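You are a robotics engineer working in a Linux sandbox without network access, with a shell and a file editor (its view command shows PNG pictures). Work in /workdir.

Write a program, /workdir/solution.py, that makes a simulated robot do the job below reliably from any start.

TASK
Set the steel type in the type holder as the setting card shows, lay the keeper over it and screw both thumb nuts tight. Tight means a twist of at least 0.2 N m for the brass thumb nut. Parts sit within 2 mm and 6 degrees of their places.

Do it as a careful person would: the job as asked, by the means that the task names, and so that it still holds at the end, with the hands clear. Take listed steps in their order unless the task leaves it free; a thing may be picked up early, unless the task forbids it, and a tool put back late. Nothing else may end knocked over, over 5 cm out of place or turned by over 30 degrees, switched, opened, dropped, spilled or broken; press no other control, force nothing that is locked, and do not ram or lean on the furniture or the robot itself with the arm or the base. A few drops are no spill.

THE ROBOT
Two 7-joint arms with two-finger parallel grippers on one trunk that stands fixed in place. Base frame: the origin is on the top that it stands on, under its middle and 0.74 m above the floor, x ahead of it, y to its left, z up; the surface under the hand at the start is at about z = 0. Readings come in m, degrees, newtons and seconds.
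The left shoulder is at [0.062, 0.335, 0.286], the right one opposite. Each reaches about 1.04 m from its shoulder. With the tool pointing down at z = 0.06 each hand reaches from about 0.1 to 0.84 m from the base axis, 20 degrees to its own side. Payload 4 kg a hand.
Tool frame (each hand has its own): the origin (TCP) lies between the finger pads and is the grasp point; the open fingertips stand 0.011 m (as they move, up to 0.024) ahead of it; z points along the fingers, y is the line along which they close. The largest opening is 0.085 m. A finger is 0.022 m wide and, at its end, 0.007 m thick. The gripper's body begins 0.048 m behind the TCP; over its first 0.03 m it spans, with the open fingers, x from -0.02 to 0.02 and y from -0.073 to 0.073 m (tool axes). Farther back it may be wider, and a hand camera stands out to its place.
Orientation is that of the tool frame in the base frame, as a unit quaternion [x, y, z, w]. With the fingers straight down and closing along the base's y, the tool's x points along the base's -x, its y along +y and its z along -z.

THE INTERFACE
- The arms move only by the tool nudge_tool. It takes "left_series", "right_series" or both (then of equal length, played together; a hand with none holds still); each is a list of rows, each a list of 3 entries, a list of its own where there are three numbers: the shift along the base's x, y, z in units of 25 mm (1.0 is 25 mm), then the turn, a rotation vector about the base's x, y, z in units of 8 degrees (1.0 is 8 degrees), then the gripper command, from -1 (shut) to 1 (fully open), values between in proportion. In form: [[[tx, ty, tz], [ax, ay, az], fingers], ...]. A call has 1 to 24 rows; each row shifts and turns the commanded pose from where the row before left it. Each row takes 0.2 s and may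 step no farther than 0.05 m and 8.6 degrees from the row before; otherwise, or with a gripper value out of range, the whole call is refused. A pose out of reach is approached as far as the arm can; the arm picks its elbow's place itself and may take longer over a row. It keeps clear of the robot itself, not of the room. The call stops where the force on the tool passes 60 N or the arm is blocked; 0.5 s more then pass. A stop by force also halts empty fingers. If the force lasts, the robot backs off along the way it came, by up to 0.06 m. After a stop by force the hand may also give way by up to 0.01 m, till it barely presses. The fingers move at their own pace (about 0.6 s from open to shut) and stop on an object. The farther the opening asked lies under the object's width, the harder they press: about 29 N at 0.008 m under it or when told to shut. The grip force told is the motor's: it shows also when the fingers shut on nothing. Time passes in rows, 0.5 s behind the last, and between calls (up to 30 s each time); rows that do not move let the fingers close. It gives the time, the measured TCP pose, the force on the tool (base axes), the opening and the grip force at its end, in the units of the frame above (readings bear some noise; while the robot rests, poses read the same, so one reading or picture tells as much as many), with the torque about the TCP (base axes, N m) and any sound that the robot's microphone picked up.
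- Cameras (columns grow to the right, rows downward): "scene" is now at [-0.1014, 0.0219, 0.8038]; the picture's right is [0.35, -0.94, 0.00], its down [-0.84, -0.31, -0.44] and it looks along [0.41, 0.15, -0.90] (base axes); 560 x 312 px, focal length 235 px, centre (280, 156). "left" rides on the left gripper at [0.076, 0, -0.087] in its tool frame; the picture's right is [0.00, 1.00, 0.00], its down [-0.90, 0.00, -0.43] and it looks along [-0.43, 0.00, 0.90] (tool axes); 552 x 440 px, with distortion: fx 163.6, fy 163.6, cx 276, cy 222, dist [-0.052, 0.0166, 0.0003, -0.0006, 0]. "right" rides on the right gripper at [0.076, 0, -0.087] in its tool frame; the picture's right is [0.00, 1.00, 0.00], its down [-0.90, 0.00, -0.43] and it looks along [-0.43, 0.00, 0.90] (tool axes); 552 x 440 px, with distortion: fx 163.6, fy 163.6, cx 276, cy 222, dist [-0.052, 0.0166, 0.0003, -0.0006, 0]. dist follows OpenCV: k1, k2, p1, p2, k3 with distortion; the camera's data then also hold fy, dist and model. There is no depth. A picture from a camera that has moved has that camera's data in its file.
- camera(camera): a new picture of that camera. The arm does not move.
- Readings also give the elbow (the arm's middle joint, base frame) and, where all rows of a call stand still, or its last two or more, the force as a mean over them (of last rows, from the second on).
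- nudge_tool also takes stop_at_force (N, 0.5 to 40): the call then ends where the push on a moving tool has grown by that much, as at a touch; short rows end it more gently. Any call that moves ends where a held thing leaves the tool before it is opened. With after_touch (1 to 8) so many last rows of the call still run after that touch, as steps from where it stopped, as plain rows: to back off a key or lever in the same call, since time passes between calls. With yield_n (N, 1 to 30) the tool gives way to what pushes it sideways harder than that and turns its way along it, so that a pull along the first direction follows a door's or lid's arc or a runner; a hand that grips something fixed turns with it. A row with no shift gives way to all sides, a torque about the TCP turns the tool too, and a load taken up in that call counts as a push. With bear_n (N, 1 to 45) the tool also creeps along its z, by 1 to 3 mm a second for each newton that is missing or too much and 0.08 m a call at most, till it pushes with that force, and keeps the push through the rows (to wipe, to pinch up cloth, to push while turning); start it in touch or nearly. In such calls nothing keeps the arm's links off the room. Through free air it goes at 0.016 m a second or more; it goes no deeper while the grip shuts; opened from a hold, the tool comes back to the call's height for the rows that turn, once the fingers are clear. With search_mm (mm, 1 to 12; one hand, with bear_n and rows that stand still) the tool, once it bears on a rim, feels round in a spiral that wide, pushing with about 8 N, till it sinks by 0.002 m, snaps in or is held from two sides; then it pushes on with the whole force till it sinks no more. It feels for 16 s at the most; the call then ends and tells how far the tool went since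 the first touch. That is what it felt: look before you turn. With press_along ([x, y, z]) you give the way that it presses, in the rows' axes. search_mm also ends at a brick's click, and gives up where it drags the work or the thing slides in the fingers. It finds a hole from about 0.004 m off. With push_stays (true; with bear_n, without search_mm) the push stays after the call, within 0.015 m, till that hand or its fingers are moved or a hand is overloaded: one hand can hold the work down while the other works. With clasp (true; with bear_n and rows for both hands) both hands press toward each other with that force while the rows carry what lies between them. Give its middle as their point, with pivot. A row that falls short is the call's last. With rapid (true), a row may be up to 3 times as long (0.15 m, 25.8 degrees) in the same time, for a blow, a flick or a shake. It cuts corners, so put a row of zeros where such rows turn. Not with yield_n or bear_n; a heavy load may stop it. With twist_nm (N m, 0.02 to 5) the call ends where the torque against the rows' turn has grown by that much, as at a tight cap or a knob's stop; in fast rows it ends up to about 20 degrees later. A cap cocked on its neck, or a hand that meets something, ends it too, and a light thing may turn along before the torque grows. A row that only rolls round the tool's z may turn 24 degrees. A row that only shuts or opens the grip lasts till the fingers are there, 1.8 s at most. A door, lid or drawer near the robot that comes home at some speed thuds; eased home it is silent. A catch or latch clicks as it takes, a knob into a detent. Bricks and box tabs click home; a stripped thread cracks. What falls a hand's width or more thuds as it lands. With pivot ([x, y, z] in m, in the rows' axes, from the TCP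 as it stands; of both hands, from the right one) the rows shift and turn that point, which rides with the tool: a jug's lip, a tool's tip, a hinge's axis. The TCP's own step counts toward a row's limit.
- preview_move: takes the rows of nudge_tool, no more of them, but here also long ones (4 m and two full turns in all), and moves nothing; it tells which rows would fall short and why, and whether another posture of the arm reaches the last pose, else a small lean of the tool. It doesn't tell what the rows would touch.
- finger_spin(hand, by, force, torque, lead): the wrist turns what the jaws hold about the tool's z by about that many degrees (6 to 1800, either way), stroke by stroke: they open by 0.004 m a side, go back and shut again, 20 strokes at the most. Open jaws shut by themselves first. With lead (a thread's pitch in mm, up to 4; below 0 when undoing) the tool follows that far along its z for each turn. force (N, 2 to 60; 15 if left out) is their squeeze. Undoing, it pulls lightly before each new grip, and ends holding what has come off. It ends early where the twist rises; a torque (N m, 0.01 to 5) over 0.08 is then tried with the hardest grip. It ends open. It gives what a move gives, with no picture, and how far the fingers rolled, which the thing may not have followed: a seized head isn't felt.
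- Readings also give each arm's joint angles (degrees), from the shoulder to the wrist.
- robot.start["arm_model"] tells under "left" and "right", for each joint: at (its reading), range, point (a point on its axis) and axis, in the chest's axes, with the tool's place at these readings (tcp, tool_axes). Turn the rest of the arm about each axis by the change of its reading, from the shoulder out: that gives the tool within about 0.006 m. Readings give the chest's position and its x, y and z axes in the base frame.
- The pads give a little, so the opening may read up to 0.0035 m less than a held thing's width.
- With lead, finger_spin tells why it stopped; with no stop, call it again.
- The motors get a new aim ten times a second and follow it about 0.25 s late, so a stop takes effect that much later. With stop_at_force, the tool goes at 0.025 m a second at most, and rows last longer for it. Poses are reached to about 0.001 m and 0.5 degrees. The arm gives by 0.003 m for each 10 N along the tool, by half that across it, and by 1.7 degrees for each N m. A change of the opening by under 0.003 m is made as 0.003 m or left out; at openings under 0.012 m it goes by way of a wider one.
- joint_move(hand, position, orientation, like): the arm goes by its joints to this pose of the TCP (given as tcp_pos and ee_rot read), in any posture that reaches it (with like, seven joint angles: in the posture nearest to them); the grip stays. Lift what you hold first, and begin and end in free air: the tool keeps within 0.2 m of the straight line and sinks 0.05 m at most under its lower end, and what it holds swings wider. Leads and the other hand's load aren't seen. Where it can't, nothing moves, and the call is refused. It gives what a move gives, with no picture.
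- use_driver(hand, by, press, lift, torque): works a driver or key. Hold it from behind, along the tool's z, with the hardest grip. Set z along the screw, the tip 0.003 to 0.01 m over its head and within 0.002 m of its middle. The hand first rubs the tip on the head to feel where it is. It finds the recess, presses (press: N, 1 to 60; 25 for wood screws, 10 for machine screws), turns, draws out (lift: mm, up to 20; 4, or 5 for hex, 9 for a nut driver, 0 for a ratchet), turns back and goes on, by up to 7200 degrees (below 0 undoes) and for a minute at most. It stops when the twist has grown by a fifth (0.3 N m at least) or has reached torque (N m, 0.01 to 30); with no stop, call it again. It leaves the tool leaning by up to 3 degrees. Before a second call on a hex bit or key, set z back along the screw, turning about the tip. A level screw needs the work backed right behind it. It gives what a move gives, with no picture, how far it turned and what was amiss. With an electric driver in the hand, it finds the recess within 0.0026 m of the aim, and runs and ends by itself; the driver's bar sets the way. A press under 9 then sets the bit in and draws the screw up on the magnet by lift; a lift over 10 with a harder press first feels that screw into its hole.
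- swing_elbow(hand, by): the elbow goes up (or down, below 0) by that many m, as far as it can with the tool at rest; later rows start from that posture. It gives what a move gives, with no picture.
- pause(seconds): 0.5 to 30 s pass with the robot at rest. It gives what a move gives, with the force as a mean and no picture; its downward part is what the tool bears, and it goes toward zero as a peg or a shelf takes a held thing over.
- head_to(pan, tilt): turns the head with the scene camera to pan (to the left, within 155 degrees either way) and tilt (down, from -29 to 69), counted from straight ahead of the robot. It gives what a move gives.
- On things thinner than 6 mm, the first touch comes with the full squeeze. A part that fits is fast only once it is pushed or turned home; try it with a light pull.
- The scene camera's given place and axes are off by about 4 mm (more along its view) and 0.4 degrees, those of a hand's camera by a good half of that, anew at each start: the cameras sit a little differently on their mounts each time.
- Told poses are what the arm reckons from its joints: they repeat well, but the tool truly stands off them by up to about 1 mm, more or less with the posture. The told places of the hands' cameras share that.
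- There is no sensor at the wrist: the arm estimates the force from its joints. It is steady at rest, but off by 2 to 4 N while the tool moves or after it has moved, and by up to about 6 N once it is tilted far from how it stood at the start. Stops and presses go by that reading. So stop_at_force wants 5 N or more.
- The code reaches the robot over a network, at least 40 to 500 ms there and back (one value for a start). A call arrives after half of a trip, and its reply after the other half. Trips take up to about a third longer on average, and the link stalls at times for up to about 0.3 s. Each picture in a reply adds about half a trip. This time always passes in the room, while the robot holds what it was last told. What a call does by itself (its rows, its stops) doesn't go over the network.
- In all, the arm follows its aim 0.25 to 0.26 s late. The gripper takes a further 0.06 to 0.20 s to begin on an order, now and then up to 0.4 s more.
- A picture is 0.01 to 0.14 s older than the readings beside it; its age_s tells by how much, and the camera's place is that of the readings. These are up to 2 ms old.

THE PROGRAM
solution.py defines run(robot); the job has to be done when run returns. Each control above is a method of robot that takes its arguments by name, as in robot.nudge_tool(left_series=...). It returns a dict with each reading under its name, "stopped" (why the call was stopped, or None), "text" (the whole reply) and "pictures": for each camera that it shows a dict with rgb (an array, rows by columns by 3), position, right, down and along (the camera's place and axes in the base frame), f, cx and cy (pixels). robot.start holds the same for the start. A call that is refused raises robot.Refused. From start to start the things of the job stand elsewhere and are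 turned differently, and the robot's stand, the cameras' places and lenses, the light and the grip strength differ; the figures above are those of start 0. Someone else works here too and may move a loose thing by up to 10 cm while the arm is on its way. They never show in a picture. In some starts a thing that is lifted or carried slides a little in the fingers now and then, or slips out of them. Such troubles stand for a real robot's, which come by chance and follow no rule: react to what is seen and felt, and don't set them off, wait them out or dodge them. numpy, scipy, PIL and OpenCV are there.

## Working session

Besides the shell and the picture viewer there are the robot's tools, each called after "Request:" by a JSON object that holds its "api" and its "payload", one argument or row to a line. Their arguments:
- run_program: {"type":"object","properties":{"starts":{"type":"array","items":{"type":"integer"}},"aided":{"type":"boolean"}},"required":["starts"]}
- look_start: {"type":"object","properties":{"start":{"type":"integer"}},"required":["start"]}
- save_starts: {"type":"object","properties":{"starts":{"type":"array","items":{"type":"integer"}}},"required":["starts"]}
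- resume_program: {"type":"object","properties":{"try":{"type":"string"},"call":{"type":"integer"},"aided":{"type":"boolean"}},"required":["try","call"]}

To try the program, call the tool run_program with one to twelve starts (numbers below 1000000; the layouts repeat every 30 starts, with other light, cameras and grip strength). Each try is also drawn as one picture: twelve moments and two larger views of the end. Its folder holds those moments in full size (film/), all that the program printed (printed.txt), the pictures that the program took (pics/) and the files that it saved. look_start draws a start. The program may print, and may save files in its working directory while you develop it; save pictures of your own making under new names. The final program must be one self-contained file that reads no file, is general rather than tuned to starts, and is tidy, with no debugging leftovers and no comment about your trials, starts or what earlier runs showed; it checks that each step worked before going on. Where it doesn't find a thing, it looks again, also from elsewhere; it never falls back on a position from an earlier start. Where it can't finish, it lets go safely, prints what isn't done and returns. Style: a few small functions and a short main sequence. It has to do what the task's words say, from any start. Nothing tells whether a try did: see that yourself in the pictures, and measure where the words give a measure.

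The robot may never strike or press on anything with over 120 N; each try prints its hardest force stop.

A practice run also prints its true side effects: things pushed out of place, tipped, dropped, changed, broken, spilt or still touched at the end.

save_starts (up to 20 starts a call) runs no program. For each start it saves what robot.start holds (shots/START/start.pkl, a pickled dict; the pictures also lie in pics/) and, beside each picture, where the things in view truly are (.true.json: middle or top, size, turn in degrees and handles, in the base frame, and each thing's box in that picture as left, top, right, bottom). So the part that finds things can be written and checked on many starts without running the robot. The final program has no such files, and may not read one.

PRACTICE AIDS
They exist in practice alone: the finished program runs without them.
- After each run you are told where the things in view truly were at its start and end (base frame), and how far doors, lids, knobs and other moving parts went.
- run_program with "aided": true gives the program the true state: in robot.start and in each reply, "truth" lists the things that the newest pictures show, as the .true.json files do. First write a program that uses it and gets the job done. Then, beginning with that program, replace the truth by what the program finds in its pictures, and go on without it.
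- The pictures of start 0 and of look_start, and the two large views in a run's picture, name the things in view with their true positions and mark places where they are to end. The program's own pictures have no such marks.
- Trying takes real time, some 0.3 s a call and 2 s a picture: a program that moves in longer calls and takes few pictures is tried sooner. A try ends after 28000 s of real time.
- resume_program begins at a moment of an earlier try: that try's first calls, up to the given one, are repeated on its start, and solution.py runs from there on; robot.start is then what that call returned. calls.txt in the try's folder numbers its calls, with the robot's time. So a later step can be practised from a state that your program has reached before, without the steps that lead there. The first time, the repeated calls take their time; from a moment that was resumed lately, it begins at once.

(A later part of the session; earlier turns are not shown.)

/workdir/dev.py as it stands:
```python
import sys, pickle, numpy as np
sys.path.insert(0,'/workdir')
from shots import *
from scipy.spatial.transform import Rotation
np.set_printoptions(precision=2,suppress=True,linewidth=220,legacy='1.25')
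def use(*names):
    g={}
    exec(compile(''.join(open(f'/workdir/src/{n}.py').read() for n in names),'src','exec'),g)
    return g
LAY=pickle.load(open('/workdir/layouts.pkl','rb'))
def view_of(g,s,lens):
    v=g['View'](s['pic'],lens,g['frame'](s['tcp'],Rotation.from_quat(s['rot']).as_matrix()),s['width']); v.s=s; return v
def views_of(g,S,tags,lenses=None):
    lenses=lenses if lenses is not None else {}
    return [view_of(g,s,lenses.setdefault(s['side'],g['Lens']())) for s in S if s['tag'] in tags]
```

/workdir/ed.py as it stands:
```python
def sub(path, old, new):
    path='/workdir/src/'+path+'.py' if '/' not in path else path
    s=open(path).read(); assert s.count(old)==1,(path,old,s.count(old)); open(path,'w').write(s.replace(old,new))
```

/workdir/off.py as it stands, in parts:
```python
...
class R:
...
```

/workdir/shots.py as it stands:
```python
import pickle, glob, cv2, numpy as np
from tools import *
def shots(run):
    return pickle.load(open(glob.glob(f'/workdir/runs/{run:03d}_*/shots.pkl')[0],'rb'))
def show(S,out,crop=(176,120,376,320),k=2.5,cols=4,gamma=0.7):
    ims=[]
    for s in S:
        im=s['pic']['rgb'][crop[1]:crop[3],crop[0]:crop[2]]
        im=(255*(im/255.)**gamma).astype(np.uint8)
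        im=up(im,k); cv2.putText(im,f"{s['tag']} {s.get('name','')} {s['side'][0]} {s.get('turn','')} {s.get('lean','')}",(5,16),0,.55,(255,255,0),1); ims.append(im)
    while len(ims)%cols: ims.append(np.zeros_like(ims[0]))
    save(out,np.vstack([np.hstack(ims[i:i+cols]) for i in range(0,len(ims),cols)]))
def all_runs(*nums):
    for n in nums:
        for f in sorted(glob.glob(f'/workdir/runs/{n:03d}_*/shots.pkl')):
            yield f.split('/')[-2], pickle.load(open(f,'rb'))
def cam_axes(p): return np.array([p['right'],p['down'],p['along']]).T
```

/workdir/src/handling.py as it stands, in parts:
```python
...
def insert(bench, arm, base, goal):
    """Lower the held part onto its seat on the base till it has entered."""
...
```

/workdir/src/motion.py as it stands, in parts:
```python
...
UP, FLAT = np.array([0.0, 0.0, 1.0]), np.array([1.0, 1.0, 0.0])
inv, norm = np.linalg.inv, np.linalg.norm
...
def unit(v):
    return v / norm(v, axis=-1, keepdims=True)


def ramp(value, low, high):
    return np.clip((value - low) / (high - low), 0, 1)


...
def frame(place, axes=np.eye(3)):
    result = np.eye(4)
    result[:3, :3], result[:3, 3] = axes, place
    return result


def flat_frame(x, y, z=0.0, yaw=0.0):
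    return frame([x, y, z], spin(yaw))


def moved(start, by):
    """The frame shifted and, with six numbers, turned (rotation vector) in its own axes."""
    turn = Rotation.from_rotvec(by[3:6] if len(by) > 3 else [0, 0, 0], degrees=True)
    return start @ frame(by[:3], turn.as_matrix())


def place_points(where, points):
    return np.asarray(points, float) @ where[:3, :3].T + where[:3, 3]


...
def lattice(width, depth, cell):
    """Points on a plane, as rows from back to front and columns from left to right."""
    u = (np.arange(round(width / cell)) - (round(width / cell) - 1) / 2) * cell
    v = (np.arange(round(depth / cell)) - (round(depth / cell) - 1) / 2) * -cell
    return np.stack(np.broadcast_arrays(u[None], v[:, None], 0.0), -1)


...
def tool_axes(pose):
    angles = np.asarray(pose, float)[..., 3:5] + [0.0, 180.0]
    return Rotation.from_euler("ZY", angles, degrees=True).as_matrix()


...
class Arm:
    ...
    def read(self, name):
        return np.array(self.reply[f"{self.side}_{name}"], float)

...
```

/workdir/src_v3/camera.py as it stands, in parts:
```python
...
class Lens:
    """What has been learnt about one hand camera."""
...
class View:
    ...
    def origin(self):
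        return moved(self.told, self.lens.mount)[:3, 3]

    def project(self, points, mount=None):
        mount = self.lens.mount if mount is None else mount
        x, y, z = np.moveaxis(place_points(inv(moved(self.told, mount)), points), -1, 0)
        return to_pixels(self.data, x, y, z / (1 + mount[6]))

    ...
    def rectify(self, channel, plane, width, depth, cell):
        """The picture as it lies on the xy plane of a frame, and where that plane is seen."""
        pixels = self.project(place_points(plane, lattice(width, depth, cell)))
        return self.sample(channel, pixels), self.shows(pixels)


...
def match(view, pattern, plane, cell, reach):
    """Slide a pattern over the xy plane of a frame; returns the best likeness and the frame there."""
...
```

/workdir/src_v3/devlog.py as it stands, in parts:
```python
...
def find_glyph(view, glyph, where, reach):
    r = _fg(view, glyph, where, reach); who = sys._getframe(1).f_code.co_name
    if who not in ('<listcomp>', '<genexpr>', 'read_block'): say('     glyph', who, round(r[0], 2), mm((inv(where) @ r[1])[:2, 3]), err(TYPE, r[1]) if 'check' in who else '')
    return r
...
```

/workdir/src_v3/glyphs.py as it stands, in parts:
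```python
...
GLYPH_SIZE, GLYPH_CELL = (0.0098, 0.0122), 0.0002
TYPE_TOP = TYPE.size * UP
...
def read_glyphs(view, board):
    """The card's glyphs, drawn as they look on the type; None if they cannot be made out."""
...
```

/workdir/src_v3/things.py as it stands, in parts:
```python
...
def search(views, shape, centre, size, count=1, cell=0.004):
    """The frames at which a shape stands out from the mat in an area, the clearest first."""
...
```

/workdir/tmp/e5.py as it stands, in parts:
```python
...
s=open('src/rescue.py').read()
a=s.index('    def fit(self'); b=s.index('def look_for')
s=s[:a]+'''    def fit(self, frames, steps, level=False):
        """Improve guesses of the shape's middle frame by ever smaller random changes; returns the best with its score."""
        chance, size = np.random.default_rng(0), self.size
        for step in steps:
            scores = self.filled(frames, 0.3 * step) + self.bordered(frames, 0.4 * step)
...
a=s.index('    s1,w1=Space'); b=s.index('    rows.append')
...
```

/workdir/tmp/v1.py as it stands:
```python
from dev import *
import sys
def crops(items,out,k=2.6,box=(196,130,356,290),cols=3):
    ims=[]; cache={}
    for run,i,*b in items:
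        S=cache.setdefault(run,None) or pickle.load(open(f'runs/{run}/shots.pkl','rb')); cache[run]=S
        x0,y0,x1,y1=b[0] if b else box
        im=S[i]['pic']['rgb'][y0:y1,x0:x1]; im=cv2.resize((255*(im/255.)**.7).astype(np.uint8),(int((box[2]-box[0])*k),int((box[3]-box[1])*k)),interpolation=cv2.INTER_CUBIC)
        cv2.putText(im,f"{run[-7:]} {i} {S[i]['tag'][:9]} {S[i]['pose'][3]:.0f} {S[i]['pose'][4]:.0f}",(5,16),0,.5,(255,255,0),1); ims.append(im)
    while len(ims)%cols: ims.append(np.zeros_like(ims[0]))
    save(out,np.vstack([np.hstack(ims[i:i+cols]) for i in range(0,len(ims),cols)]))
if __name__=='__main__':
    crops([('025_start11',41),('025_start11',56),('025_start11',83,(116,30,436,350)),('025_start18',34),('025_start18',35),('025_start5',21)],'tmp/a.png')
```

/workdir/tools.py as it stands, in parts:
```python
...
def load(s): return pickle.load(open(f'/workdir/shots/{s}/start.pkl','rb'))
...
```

```bash
cd /workdir && for n in 6 7 8 10; do echo "=== $n"; grep -E "INDUCED|TROUBLE|SHORT|LOOKED|resists|tighten|put down" runs/030_start$n/log.txt | cut -c1-170 | head -22; done
```

```text
=== 6
[205s 151] INDUCED DROP type [195.3, 187.0, 56.4]
[205s 151] TROUBLE a part slipped out of the fingers call 122
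[253s 200] LOOKED FOR type [194.5, 177.1, 29.1] tilt 90.0 figure seven type err [0.8, 2.1, 0.1] yaw 146.9 tilt 91
[346s 280] INDUCED DROP type [173.5, -73.8, 80.4]
[346s 280] TROUBLE a part slipped out of the fingers call 199
[404s 342] LOOKED FOR type [181.9, -55.8, 6.3] tilt 90.0 figure seven type err [1.4, 1.2, 0.3] yaw 94.4 tilt 90
[404s 343] TROUBLE no hand can take the type to its place call 232
[469s 396] LOOKED FOR type [181.7, -55.3, 6.0] tilt 90.0 figure seven type err [1.3, 1.7, -0.0] yaw -92.6 tilt 90
[469s 397] TROUBLE no hand can take the type to its place call 265
[497s 413]     SHORT left go try_travel rows 15 pose [ 0.11 -0.06  0.09 90.26  7.46] q [ 71.6  26.4 -13.6 121.3  12.5  26.   -4.6] elbow [0.12 0.16 0.66] []
[536s 454] LOOKED FOR type [181.9, -55.4, 6.2] tilt 90.0 figure seven type err [1.3, 1.6, 0.2] yaw 75.6 tilt 90
[536s 456] TROUBLE no hand can take the type to its place call 300
[600s 499]     SHORT left go try_travel rows 46 pose [ 0.11 -0.16  0.09 41.73 -0.3 ] q [  50.2   92.8 -113.2   93.4  -88.5 -113.6  175.5] elbow [0.34 0.02 0.27] []
[604s 501]     SHORT left go try_travel rows 11 pose [ 0.11 -0.16  0.09 41.73 -0.3 ] q [  50.2   92.8 -113.1   93.4  -88.5 -113.5  175.5] elbow [0.34 0.02 0.27] []
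[608s 503]     SHORT left go try_travel rows 11 pose [ 0.11 -0.16  0.09 41.73 -0.3 ] q [  50.1   92.8 -113.1   93.6  -88.6 -113.5  175.4] elbow [0.34 0.02 0.27] []
[608s 503] TROUBLE the left arm does not get through call 335
[661s 543]     SHORT left go try_travel rows 56 pose [  0.18  -0.04   0.09  30.12 -21.02] q [  45.4   83.3  -98.8  107.5 -100.5 -117.3  175.4] elbow [0.36 0.04 0.34] []
[665s 545]     SHORT left go try_travel rows 13 pose [  0.18  -0.04   0.09  30.23 -21.01] q [  45.5   83.5  -98.9  107.7 -100.3 -117.4  175.1] elbow [0.36 0.04 0.34] []
[668s 548]     SHORT left go try_travel rows 13 pose [  0.18  -0.04   0.09  30.08 -20.8 ] q [  45.4   83.5  -99.   107.4 -100.6 -117.4  175.6] elbow [0.36 0.04 0.34] []
[668s 548] TROUBLE the left arm does not get through call 370
[727s 614] LOOKED FOR type [182.3, -55.8, 6.9] tilt 90.0 figure seven type err [1.5, 1.2, 0.9] yaw 157.8 tilt 90
[752s 637]     SHORT left go steer rows 1 pose [ 0.18 -0.07  0.03 90.65  0.24] q [  31.4   69.3  -75.9  109.5 -105.9  -70.1  133.7] elbow [0.4  0.13 0.44] []
=== 7
[124s 84] INDUCED MOVE holder 0.031
[190s 144] INDUCED DROP type [261.0, 156.1, 67.8]
[190s 144] TROUBLE a part slipped out of the fingers call 138
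[299s 266] LOOKED FOR type [291.3, 136.8, 6.0] tilt 90.0 figure seven type err [0.0, 0.0, 0.0] yaw -146.8 tilt 90
[392s 349]   put down [  0.34  -0.41   0.07 134.8   66.12]
[476s 402] LOOKED FOR type [350.0, -420.0, 0.0] tilt 0.0 figure seven type err [1.0, 1.0, 0.0] yaw 0.0 tilt 0
[493s 416] INDUCED DROP type [329.6, -195.7, 66.9]
[493s 416] TROUBLE a part slipped out of the fingers call 331
[534s 460] LOOKED FOR type [342.1, -222.9, 0.0] tilt 0.0 figure seven type err [0.1, -0.9, -0.0] yaw 4.8 tilt 0
[825s 764] INDUCED MOVE type block 0.055
[834s 771] TROUBLE the type is no longer where it was call 624
[876s 805]     SHORT left go try_travel rows 28 pose [  0.24  -0.06   0.09  52.79 -36.81] q [  49.6   76.9  -78.9   84.3 -107.2 -117.3  175.3] elbow [0.33 0.03 0.39] []
[879s 807]     SHORT left go try_travel rows 2 pose [  0.24  -0.06   0.1   52.46 -37.46] q [  50.2   76.7  -78.5   84.1 -107.1 -117.7  175.2] elbow [0.33 0.02 0.39] []
[882s 809]     SHORT left go try_travel rows 2 pose [  0.24  -0.06   0.1   52.51 -37.08] q [  49.9   76.7  -78.7   84.2 -107.2 -117.5  175.5] elbow [0.33 0.03 0.39] []
[882s 809] TROUBLE the left arm does not get through call 663
[924s 839] LOOKED FOR type [252.1, -152.1, 6.0] tilt 0.0 figure four type err [1.1, -2.1, -0.0] yaw 0.4 tilt 0
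[1041s 931] INDUCED DROP keeper [358.3, 115.0, 92.8]
[1041s 931] TROUBLE a part slipped out of the fingers call 790
[1113s 994] LOOKED FOR keeper [359.6, 115.2, 17.3] tilt 0.0 type keeper err [-0.4, -0.8, -0.2] yaw -179.8 tilt 0
[1189s 1044] TROUBLE the keeper does not lie flat over the type call 879
[1271s 1116] LOOKED FOR keeper [246.1, 129.3, 36.4] tilt 0.0 type keeper err [1.1, -1.7, -0.1] yaw 0.1 tilt 0
[1313s 1143] TROUBLE the keeper does not lie flat over the type call 958
=== 8
[242s 193] TROUBLE the type is no longer where it was call 175
[314s 263] LOOKED FOR type [181.9, 425.3, 6.0] tilt 0.0 dash type err [-1.1, -1.7, -0.0] yaw -0.2 tilt 0
[322s 272] TROUBLE the type is no longer where it was call 231
[414s 351] LOOKED FOR type [182.2, 425.4, 6.0] tilt 0.0 dash type err [-0.8, -1.6, -0.0] yaw -0.1 tilt 0
[431s 362] TROUBLE the type is no longer where it was call 291
[514s 423] LOOKED FOR type [182.4, 425.4, 6.0] tilt 0.0 dash type err [-0.6, -1.6, -0.0] yaw -0.2 tilt 0
[536s 437] TROUBLE the type is no longer where it was call 356
[619s 499] LOOKED FOR type [182.0, 425.5, 6.0] tilt 0.0 dash type err [-1.0, -1.5, -0.0] yaw -0.2 tilt 0
[640s 512] TROUBLE the type is no longer where it was call 422
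[648s 518]     SHORT left go try_travel rows 18 pose [   0.18    0.11    0.1  -165.25    6.97] q [ 72.3  14.8   3.4 139.3  14.1  26.  -96.6] elbow [0.1  0.23 0.69] []
[729s 590] LOOKED FOR type [182.2, 425.2, 6.0] tilt 0.0 dash type err [-0.8, -1.8, -0.0] yaw -0.2 tilt 0
[771s 634] TROUBLE a piece of type does not stand in its pocket call 513
[812s 678] LOOKED FOR type [244.0, 120.6, 8.1] tilt 0.0 dash type err [-1.0, -1.4, 0.1] yaw -0.0 tilt 0
[830s 700] INDUCED DROP type [272.0, 87.6, 69.1]
[830s 700] TROUBLE a part slipped out of the fingers call 565
[877s 769] LOOKED FOR type [244.0, 90.4, 21.3] tilt 90.8 n/a
[877s 770] TROUBLE no hand can take the type to its place call 599
[936s 829] LOOKED FOR type [245.6, 90.0, 19.1] tilt 86.4 n/a
[936s 830] TROUBLE no hand can take the type to its place call 632
[990s 884] LOOKED FOR type [243.7, 58.5, 21.1] tilt 86.6 n/a
[990s 884] TROUBLE no hand can take the type to its place call 665
[1114s 1005] LOOKED FOR type [264.8, 127.5, 22.9] tilt 0.0 letter k type err [0.8, 0.5, -0.1] yaw -0.5 tilt 0
=== 10
[146s 103] INDUCED DROP type [268.7, 145.2, 86.8]
[146s 103] TROUBLE a part slipped out of the fingers call 94
[616s 550] LOOKED FOR type [245.3, 137.2, 20.6] tilt 86.9 n/a
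[616s 551] TROUBLE no hand can take the type to its place call 372
[774s 713]     SHORT left go try_travel rows 20 pose [  0.24   0.13   0.09 120.73 -45.29] q [ 30.6  55.5 -38.2  97.6  24.4  85.  -22.5] elbow [0.36 0.16 0.53] []
[1031s 978] LOOKED FOR type [244.8, 153.5, 21.0] tilt 87.7 n/a
[1031s 979] TROUBLE no hand can take the type to its place call 610
[1081s 1026] LOOKED FOR type [244.1, 170.1, 19.6] tilt 84.9 n/a
[1081s 1026] TROUBLE no hand can take the type to its place call 644
[1130s 1068] LOOKED FOR type [244.1, 185.5, 20.3] tilt 88.3 n/a
[1130s 1069] TROUBLE no hand can take the type to its place call 672
[1174s 1112] LOOKED FOR type [244.1, 122.3, 28.8] tilt 90.0 n/a
[1198s 1128] TROUBLE the fingers did not close on the type call 718
[1241s 1176] LOOKED FOR type [244.9, 100.8, 18.9] tilt 85.2 n/a
[1241s 1177] TROUBLE no hand can take the type to its place call 760
[1307s 1232] LOOKED FOR type [245.4, 121.2, 19.0] tilt 84.1 n/a
[1307s 1233] TROUBLE no hand can take the type to its place call 799
[1386s 1291] LOOKED FOR type [245.1, 104.9, 21.1] tilt 86.7 n/a
[1386s 1292] TROUBLE no hand can take the type to its place call 844
[1466s 1348] LOOKED FOR type [245.5, 88.6, 22.6] tilt 91.7 n/a
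[1466s 1349] TROUBLE no hand can take the type to its place call 893
[1520s 1393] LOOKED FOR type [245.2, 72.2, 22.8] tilt 89.6 n/a
```

```bash
cd /workdir && grep -n -B5 "does not lie flat" runs/030_start7/log.txt | cut -c1-220 | head -30; grep -E "likeness|calibrated" runs/030_start7/log.txt runs/030_start8/log.txt | cut -c1-260; grep -n -B3 -E "no longer|does not stand" runs/030_start8/log.txt | cut -c1-220 | head -32
```

```text
287-[1164s 1029]     preview: right hand would fall short: row 17, 18, 19, 20, 21, 22, 23, 24 (row 17: joint 7 at its end (1 is at the shoulder); short by 0.005 m and 6.0 degrees; another posture of the arm reaches the l
288-[1164s 1029]     preview: right hand would fall short: row 18, 19, 20, 21, 22, 23, 24 (row 18: joint 6, 7 at its end (1 is at the shoulder); short by 0.008 m and 7.0 degrees; another posture of the arm reaches the la
289-[1164s 1030]     preview: right hand would fall short: row 16, 17, 18, 19, 20, 21, 22, 23, 24 (row 16: joint 6, 7 at its end (1 is at the shoulder); short by 0.014 m and 9.0 degrees; another posture of the arm reache
290-[1189s 1044]      align lay_keeper 0.54 [0.7, -0.0, 0.0] [0.   0.   0.08]
291-[1189s 1044]      align lay_keeper 0.59 [-0.2, 0.1, -0.4] [0.   0.22 0.12]
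292:[1189s 1044] TROUBLE the keeper does not lie flat over the type call 879
--
319-[1289s 1127]     preview: left hand would fall short: row 20, 21, 22, 23, 24 (row 20: joint 6, 7 at its end (1 is at the shoulder); short by 0.012 m and 10.0 degrees; another posture of the arm reaches the last pose)
320-[1289s 1127]     preview: left hand would fall short: row 19, 20, 21, 22, 23, 24 (row 19: joint 6, 7 at its end (1 is at the shoulder); short by 0.004 m and 3.0 degrees; another posture of the arm reaches the last po
321-[1289s 1127]     preview: left hand would fall short: row 16, 17, 18, 19, 20, 21, 22, 23, 24 (row 16: joint 6, 7 at its end (1 is at the shoulder); short by 0.009 m and 5.0 degrees; another posture of the arm reaches
322-[1313s 1143]      align lay_keeper 0.51 [-0.4, 0.3, 0.0] [0.   0.   0.01]
323-[1313s 1143]      align lay_keeper 0.46 [-0.2, 0.7, 0.2] [-0.   -0.17  0.01]
324:[1313s 1143] TROUBLE the keeper does not lie flat over the type call 958
--
339-[1405s 1218]     preview: left hand would fall short: row 20, 21, 22, 23, 24 (row 20: joint 6, 7 at its end (1 is at the shoulder); short by 0.012 m and 10.0 degrees; another posture of the arm reaches the last pose)
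340-[1405s 1218]     preview: left hand would fall short: row 19, 20, 21, 22, 23, 24 (row 19: joint 6, 7 at its end (1 is at the shoulder); short by 0.004 m and 2.0 degrees; another posture of the arm reaches the last po
341-[1405s 1219]     preview: left hand would fall short: row 16, 17, 18, 19, 20, 21, 22, 23, 24 (row 16: joint 6, 7 at its end (1 is at the shoulder); short by 0.009 m and 5.0 degrees; another posture of the arm reaches
342-[1429s 1233]      align lay_keeper 0.53 [0.3, -0.2, 0.0] [0.   0.   0.01]
343-[1429s 1233]      align lay_keeper 0.53 [0.1, 0.3, 0.1] [-0.    0.12 -0.02]
344:[1429s 1233] TROUBLE the keeper does not lie flat over the type call 1021
--
368-[1517s 1305]     preview: right hand would fall short: row 17, 18, 19, 20, 21, 22, 23, 24 (row 17: joint 7 at its end (1 is at the shoulder); short by 0.005 m and 6.0 degrees; another posture of the arm reaches the l
369-[1517s 1305]     preview: right hand would fall short: row 18, 19, 20, 21, 22, 23, 24 (row 18: joint 7 at its end (1 is at the shoulder); short by 0.008 m and 7.0 degrees; another posture of the arm reaches the last 
370-[1517s 1305]     preview: right hand would fall short: row 16, 17, 18, 19, 20, 21, 22, 23, 24 (row 16: joint 6, 7 at its end (1 is at the shoulder); short by 0.014 m and 9.0 degrees; another posture of the arm reache
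371-[1542s 1318]      align lay_keeper 0.51 [0.3, -0.0, 0.0] [ 0.    0.   -0.01]
372-[1542s 1318]      align lay_keeper 0.51 [-0.2, -0.2, 0.5] [-0.    0.15  0.02]
373:[1542s 1318] TROUBLE the keeper does not lie flat over the type call 1091
--
397-[1699s 1433]     preview: left hand would fall short: row 20, 21, 22, 23, 24 (row 20: joint 6, 7 at its end (1 is at the shoulder); short by 0.012 m and 10.0 degrees; another posture of the arm reaches the last pose)
398-[1699s 1433]     preview: left hand would fall short: row 19, 20, 21, 22, 23, 24 (row 19: joint 6, 7 at its end (1 is at the shoulder); short by 0.004 m and 3.0 degrees; another posture of the arm reaches the last po
runs/030_start7/log.txt:[99s 67] calibrated right [ 1.89  1.62  2.09  0.12  0.1  -0.08  0.04] type holder err [-0.3, -0.4] yaw -0.2 tilt 0 shot 8
runs/030_start7/log.txt:[124s 84] likeness [0.95 0.96 0.96 0.96 0.95 0.94 0.97 0.95 0.96 0.96] best spare [0.59 0.46 0.46 0.58 0.45 0.47 0.47 0.65 0.7  0.81]
runs/030_start7/log.txt:[363s 322] calibrated left [ 1.83  0.74  6.74  0.13  0.25 -0.04  0.53] type holder err [1.1, -1.3] yaw 0.0 tilt 0 shot 42
runs/030_start8/log.txt:[93s 64] calibrated right [ 0.32 -1.16 -0.08 -0.07  0.01  0.13  0.19] type holder err [-0.4, 0.3] yaw 0.1 tilt 0 shot 8
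runs/030_start8/log.txt:[161s 113] calibrated left [ 0.96 -0.57  0.63  0.05  0.08  0.05  0.36] type holder err [-1.4, -1.4] yaw -0.1 tilt 0 shot 16
runs/030_start8/log.txt:[166s 117] likeness [0.95 0.93 0.97 0.97 0.89 0.91 0.97 0.96 0.98 0.91] best spare [0.61 0.65 0.55 0.59 0.49 0.46 0.65 0.62 0.68 0.8 ]
51-[240s 190] == call 172 type ('left', 'pick', array([  0.19,   0.42,   0.06, 145.85, -32.  ]), 'place', array([  0.25,   0.12,   0.06, 179.87, -32.  ]), 'goal', [243.4, 121.4, 7.9], 'cost', 51, 'of', 7, 'q', [-1, 22, -
52-[242s 193]      glyph confirm 0.53 [0.4, -0.0] 
53-[242s 193]   confirm None shot 25
54:[242s 193] TROUBLE the type is no longer where it was call 175
--
68-[320s 268] == call 228 type ('left', 'pick', array([  0.19,   0.42,   0.06, 145.84, -32.  ]), 'place', array([  0.25,   0.12,   0.06, 179.96, -32.  ]), 'goal', [243.9, 120.8, 7.9], 'cost', 51, 'of', 9, 'q', [2, 22, 2,
69-[322s 272]      glyph confirm 0.58 [0.4, -0.4] 
70-[322s 272]   confirm None shot 33
71:[322s 272] TROUBLE the type is no longer where it was call 231
--
81-[429s 360] == call 288 type ('left', 'pick', array([  0.19,   0.42,   0.06, 145.86, -32.  ]), 'place', array([  0.25,   0.12,   0.06, 179.92, -32.  ]), 'goal', [244.1, 120.7, 7.9], 'cost', 51, 'of', 7, 'q', [-1, 21, -
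82-[431s 362]      glyph confirm 0.6 [0.0, -0.6] 
83-[431s 362]   confirm None shot 41
84:[431s 362] TROUBLE the type is no longer where it was call 291
--
97-[534s 434] == call 353 type ('left', 'pick', array([  0.19,   0.42,   0.06, 145.83, -32.  ]), 'place', array([  0.25,   0.12,   0.06, 179.96, -32.  ]), 'goal', [243.9, 120.5, 7.9], 'cost', 51, 'of', 7, 'q', [-12, 22, 
98-[536s 437]      glyph confirm 0.63 [0.2, -0.6] 
99-[536s 437]   confirm None shot 49
100:[536s 437] TROUBLE the type is no longer where it was call 356
--
113-[638s 510] == call 419 type ('left', 'pick', array([  0.19,   0.42,   0.06, 145.81, -32.  ]), 'place', array([  0.25,   0.12,   0.06, 179.99, -32.  ]), 'goal', [243.9, 120.5, 7.9], 'cost', 51, 'of', 7, 'q', [1, 20, 0
114-[640s 512]      glyph confirm 0.6 [0.4, -0.0] 
115-[640s 512]   confirm None shot 57
116:[640s 512] TROUBLE the type is no longer where it was call 422
--
137-[759s 619]   aim shot 67 change [-1.5, 0.3, -1.8] [-0.29 -0.44  0.  ] | held dash type err [-0.1, -0.8, 1.9] yaw 0.2 tilt 10 | base type holder err [-2.0, -1.7] yaw -0.1 tilt 0 z 0.1
138-[767s 629]   felt to 14.8 F [3.2 4.2 2.3]
139-[771s 634]      glyph check_type 0.69 [-0.2, 0.2] dash type err [-1.8, -1.5, 0.1] yaw -0.1 tilt 0
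140:[771s 634] TROUBLE a piece of type does not stand in its pocket call 513
--
385-[1979s 1754] == call 1265 nut ('left', 'pick', array([  0.39,   0.4 ,   0.03, 129.37,   0.  ]), 'place', array([   0.24,    0.03,    0.08, -149.82,   -0.  ]), 'goal', [245.0, 25.2, 52.6], 'cost', 17, 'of', 56, 'q', [
386-[1982s 1756]      align confirm 0.0 [-0.0, 0.0, 0.0] [ 0.  0. -0.]
```

```bash
cd /workdir && ./py - <<'EOF'
from dev import *
sys.path.insert(0,'tmp')
from v1 import crops
S=pickle.load(open('runs/030_start7/shots.pkl','rb'))
idx=[i for i,s in enumerate(S) if 'lay_keeper' in s['tag']][:2]; print(idx,[(S[i]['side'],S[i]['pose'],S[i]['mount']) for i in idx])
S8=pickle.load(open('runs/030_start8/shots.pkl','rb'))
crops([('030_start8',25,(236,170,316,250)),('030_start8',57,(236,170,316,250)),('030_start8',68,(236,150,316,230))]+[('030_start7',i,(76,0,476,400)) for i in idx],'tmp/a.png')
EOF
```

```text
[118, 119] [('right', array([   0.18,    0.11,    0.09, -165.  ,    7.5 ]), array([ 0.  ,  0.  ,  0.  ,  0.12,  0.1 , -0.08,  0.  ])), ('left', array([   0.18,    0.11,    0.09, -165.  ,    7.5 ]), array([ 0.  ,  0.  ,  0.01,  0.13,  0.25, -0.04,  0.01]))]
```

View /workdir/tmp/a.png

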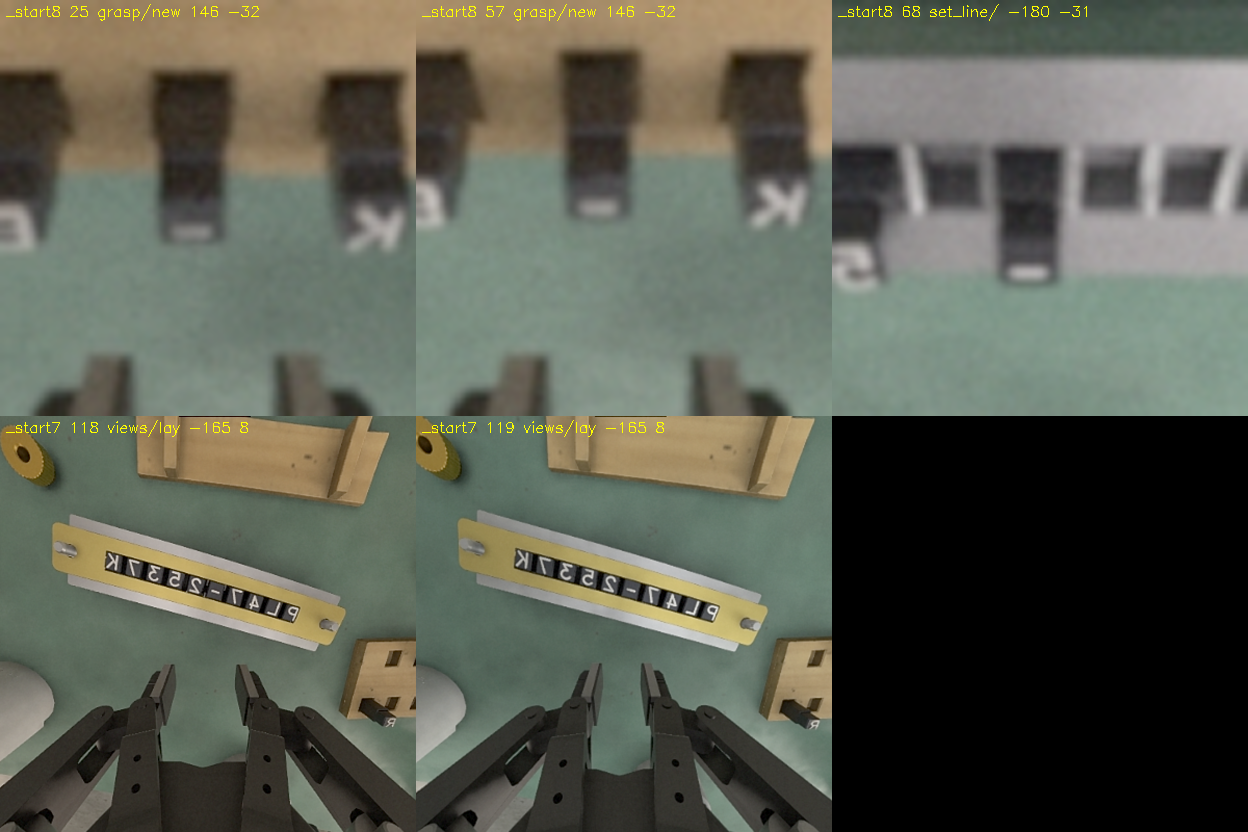

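```bash
cd /workdir && cat > tmp/g1.py <<'EOF'
from off import *
import glob,re
ORDER=['letter k','figure seven','figure three','figure five','figure two','dash','figure seven','figure four','letter l','letter p']
def vw(s):
    L=Lens(); L.mat=s['mat']; L.mount=s['mount']; return view_of(g,s,L)
D=[]
for d in sorted(glob.glob('runs/02[589]_*')+glob.glob('runs/030_*')):
    S=pickle.load(open(d+'/shots.pkl','rb')); log=open(d+'/log.txt').read()
    m=re.search(r"'card', \[([-\d.]+), ([-\d.]+)\], ([-\d]+)",log); k=re.search(r"read_glyphs True shot (\d+)",log)
    if not(m and k) or not S[0]['truth']: continue
    G=read_glyphs(vw(S[int(k[1])]),flat_frame(float(m[1])/1e3,float(m[2])/1e3,0,float(m[3])))
    if not G: continue
    G={n+' type':x for n,x in zip(ORDER,G)}
    for i,s in enumerate(S):
        if s['tag'].split('/')[0] in('grasp','pick_up','set_line'):
            T=[t for t in s['truth'] if t['name'].endswith(' type')]
            p=s['tcp']+tool_axes(s['pose'])[:,2]*.012
            if not T: continue
            t=min(T,key=lambda t:norm(np.array(t['centre'][:2])-p[:2]))
            if t['name'] in G and t['tilt']<3 and norm(np.array(t['centre'][:2])-p[:2])<.012 and s['tcp'][2]>.075:
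                D.append((d,i,s,t,G[t['name']],T))
pickle.dump(D,open('tmp/gd.pkl','wb')); print(len(D))
EOF
./py tmp/g1.py
cat > tmp/g2.py <<'EOF'
from off import *
def vw(s):
    L=Lens(); L.mat=s['mat']; L.mount=s['mount']; return view_of(g,s,L)
D=pickle.load(open('tmp/gd.pkl','rb'))
def find2(view,glyph,where,reach,sig=1.0,power=4,blur=0.7):
    top=moved(where,TYPE_TOP)
    px=view.project(place_points(top,lattice(.0082,.0082,GLYPH_CELL))); d=norm(px-px[20,20],axis=-1)
    K=lambda s:(np.exp(-.5*(d/s)**2)/np.exp(-.5*(d/s)**2).sum()).astype(np.float32)
    pat=cv2.filter2D(glyph,-1,K(blur),borderType=cv2.BORDER_REPLICATE) if blur else glyph
    head=np.ones((63,60),np.float32); w=cv2.filter2D(head,-1,K(sig),borderType=cv2.BORDER_CONSTANT)[1:62,5:54]
    w=np.clip(2*w-1,0,1)**power
    extra=round(reach/GLYPH_CELL); rows,cols=np.array(pat.shape)+2*extra
    pic=view.rectify('light',top,cols*GLYPH_CELL,rows*GLYPH_CELL,GLYPH_CELL)[0]
    sc=np.nan_to_num(cv2.matchTemplate(pic,pat,cv2.TM_CCOEFF_NORMED,mask=w))
    r,c=np.unravel_index(sc.argmax(),sc.shape)
    return float(sc.max()),moved(where,[(c-extra)*GLYPH_CELL,(extra-r)*GLYPH_CELL,0])
V={'now':find_glyph,'w1':lambda *a:find2(*a,1.0,1,0),'w1b':lambda *a:find2(*a,1.0,1,.7),'w2b':lambda *a:find2(*a,1.3,2,.7),'b':lambda *a:find2(*a,.1,1,.8)}
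rng=np.random.default_rng(0); R={k:[] for k in V}
for d,i,s,t,gl,T in D:
    v=vw(s); where=flat_frame(*(np.array(t['centre'])-.019*UP),t['yaw']); cos=unit(v.origin-t['centre'])[2]
    offs=[o for o in rng.uniform(-.035,.035,(8,2)) if norm(o)>.012][:3]
    for k,f in V.items():
        l,w=f(v,gl,where,.005); fl=[f(v,gl,moved(where,[*o,0]),.005)[0] for o in offs]
        R[k].append((t['name']=='dash type',cos,l,norm(w[:2,3]-where[:2,3])*1e3,*(fl+[0,0,0])[:3]))
for k,r in R.items():
    r=np.array(r,float)
    for dash in (0,1):
        for lo,hi in ((0,.75),(.75,1)):
            x=r[(r[:,0]==dash)&(r[:,1]>lo)&(r[:,1]<=hi)]
            if len(x): print(k,'dash' if dash else 'rest',lo,len(x),'true',np.percentile(x[:,2],[0,2,10,50]),'err',np.percentile(x[:,3],[50,95,100]),'false',np.percentile(x[:,4:],[50,90,99]))
EOF
./py tmp/g2.py
```

```text
532
now rest 0 20 true [0.79 0.8  0.82 0.85] err [1.27 2.9  3.22] false [0.39 0.54 0.62]
now rest 0.75 451 true [0.79 0.83 0.87 0.93] err [0.85 2.6  3.06] false [0.32 0.47 0.6 ]
now dash 0 16 true [0.53 0.55 0.59 0.67] err [1.81 2.31 2.41] false [0.29 0.42 0.51]
now dash 0.75 45 true [0.63 0.73 0.85 0.91] err [0.72 2.7  3.21] false [0.29 0.4  0.51]
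w1 rest 0 20 true [0.83 0.84 0.86 0.9 ] err [1.49 3.06 3.22] false [0.42 0.56 0.66]
w1 rest 0.75 451 true [0.82 0.85 0.89 0.94] err [0.85 2.6  3.06] false [0.33 0.49 0.63]
w1 dash 0 16 true [0.63 0.63 0.65 0.73] err [1.75 2.44 2.44] false [0.33 0.45 0.56]
w1 dash 0.75 45 true [0.75 0.8  0.87 0.92] err [0.72 2.7  3.21] false [0.32 0.44 0.57]
w1b rest 0 20 true [0.9  0.91 0.91 0.94] err [1.29 2.9  3.22] false [0.49 0.64 0.75]
w1b rest 0.75 451 true [0.84 0.89 0.91 0.96] err [0.85 2.55 3.06] false [0.39 0.59 0.74]
w1b dash 0 16 true [0.8  0.81 0.84 0.89] err [1.75 2.44 2.44] false [0.44 0.57 0.7 ]
w1b dash 0.75 45 true [0.88 0.89 0.91 0.96] err [0.72 2.54 3.21] false [0.39 0.5  0.59]
w2b rest 0 20 true [0.91 0.92 0.93 0.96] err [1.43 2.9  3.22] false [0.56 0.68 0.79]
w2b rest 0.75 451 true [0.84 0.9  0.92 0.96] err [0.85 2.6  3.03] false [0.41 0.61 0.79]
w2b dash 0 16 true [0.87 0.88 0.89 0.92] err [1.75 2.44 2.44] false [0.5  0.62 0.76]
w2b dash 0.75 45 true [0.89 0.9  0.93 0.96] err [0.72 2.7  3.21] false [0.45 0.54 0.65]
b rest 0 20 true [0.85 0.85 0.86 0.9 ] err [1.29 2.9  3.22] false [0.47 0.63 0.73]
b rest 0.75 451 true [0.8  0.84 0.88 0.94] err [0.85 2.57 3.06] false [0.39 0.6  0.74]
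b dash 0 16 true [0.68 0.69 0.74 0.81] err [1.84 2.44 2.44] false [0.39 0.54 0.67]
b dash 0.75 45 true [0.74 0.78 0.87 0.94] err [0.72 2.54 3.41] false [0.38 0.48 0.56]
```

```bash
cd /workdir && cat > tmp/g3a.py <<'EOF'
from off import *
import glob,re
ORDER=['letter k','figure seven','figure three','figure five','figure two','dash','figure seven','figure four','letter l','letter p']
def vw(s):
    L=Lens(); L.mat=s['mat']; L.mount=s['mount']; return view_of(g,s,L)
out=[];t0=time.time()
for d in sorted(glob.glob('runs/02[589]_*')+glob.glob('runs/030_*')):
    S=pickle.load(open(d+'/shots.pkl','rb')); log=open(d+'/log.txt').read()
    m=re.search(r"'card', \[([-\d.]+), ([-\d.]+)\], ([-\d]+)",log); k=re.search(r"read_glyphs True shot (\d+)",log)
    if not(m and k) or not S[0]['truth']: continue
    G=read_glyphs(vw(S[int(k[1])]),flat_frame(float(m[1])/1e3,float(m[2])/1e3,0,float(m[3])))
    if not G: continue
    true=[];gap=[]
    for i in re.findall(r"find_again type block True .* shot (\d+)",log)[:2]:
        s=S[int(i)]; v=vw(s)
        for t in s['truth']:
            if t['name'].endswith(' type') and norm(np.array(t['centre'][:2])-v.origin[:2])<.11:
                where=flat_frame(*(np.array(t['centre'])-.019*UP),t['yaw'])
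                L=np.array([find_glyph(v,x,where,.004)[0] for x in G]); own=np.array([n+' type'==t['name'] for n in ORDER])
                if own.any(): true.append((t['name'],L[own].min()))
                gap.append((t['name'],L))
    T=dict(true); mg=min((T[n+' type']-L[j],n,name) for j,n in enumerate(ORDER) for name,L in gap if name!=n+' type' and n+' type' in T)
    out.append((min(T.values()),mg[0],max(L[j] for j,n in enumerate(ORDER) for name,L in gap if name!=n+' type')))
print(np.percentile(out,[0,10,50,100],axis=0).T,time.time()-t0)
EOF
./py tmp/g3a.py
cat > tmp/e9.py <<'EOF'
from ed import sub
sub('camera','def match(view, pattern, plane, cell, reach):','def match(view, pattern, plane, cell, reach, weights=None):')
sub('camera','''    scores = cv2.matchTemplate(picture, pattern.astype(np.float32), cv2.TM_CCOEFF_NORMED)
''','''    scores = cv2.matchTemplate(picture, pattern.astype(np.float32), cv2.TM_CCOEFF_NORMED, mask=weights)
    scores[~(abs(scores) < 1.01)] = 0
''')
sub('glyphs','''    likeness, top = match(view, glyph, moved(where, TYPE_TOP), GLYPH_CELL, reach)
    return likeness, moved(top, -TYPE_TOP)
''','''    top = moved(where, TYPE_TOP)
    pixels = view.project(place_points(top, lattice(41 * GLYPH_CELL, 41 * GLYPH_CELL, GLYPH_CELL)))
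    sharp, soft = (np.exp(-0.5 * np.sum((pixels - pixels[20, 20]) ** 2, axis=-1) / blur ** 2) for blur in (0.7, 1.3))
    pattern = cv2.filter2D(glyph, -1, sharp / sharp.sum(), borderType=cv2.BORDER_REPLICATE)
    head = cv2.filter2D(np.pad(np.ones_like(glyph), [(1, 1), (5, 5)]), -1, soft / soft.sum(), borderType=cv2.BORDER_CONSTANT)
    likeness, top = match(view, pattern, top, GLYPH_CELL, reach, ramp(head[1:-1, 5:-5], 0.5, 1) ** 2)
    return likeness, moved(top, -TYPE_TOP)
''')
sub('glyphs','''    """Look for a glyph on the head of a type near a frame; returns the likeness and the type's frame."""
''','''    """Look for a glyph on the head of a type near a frame; returns the likeness and the type's frame.

    The glyph is blurred as this view blurs it, and the head's rim, into which the ground bleeds, counts less.
    """
''')
EOF
./py tmp/e9.py; ./py tmp/g3a.py
```

```text
[[0.86 0.87 0.92 0.95]
 [0.1  0.11 0.14 0.17]
 [0.77 0.78 0.8  0.82]] 9.51316499710083
[[0.88 0.91 0.95 0.97]
 [0.12 0.13 0.15 0.19]
 [0.78 0.8  0.81 0.84]] 19.889602661132812
```

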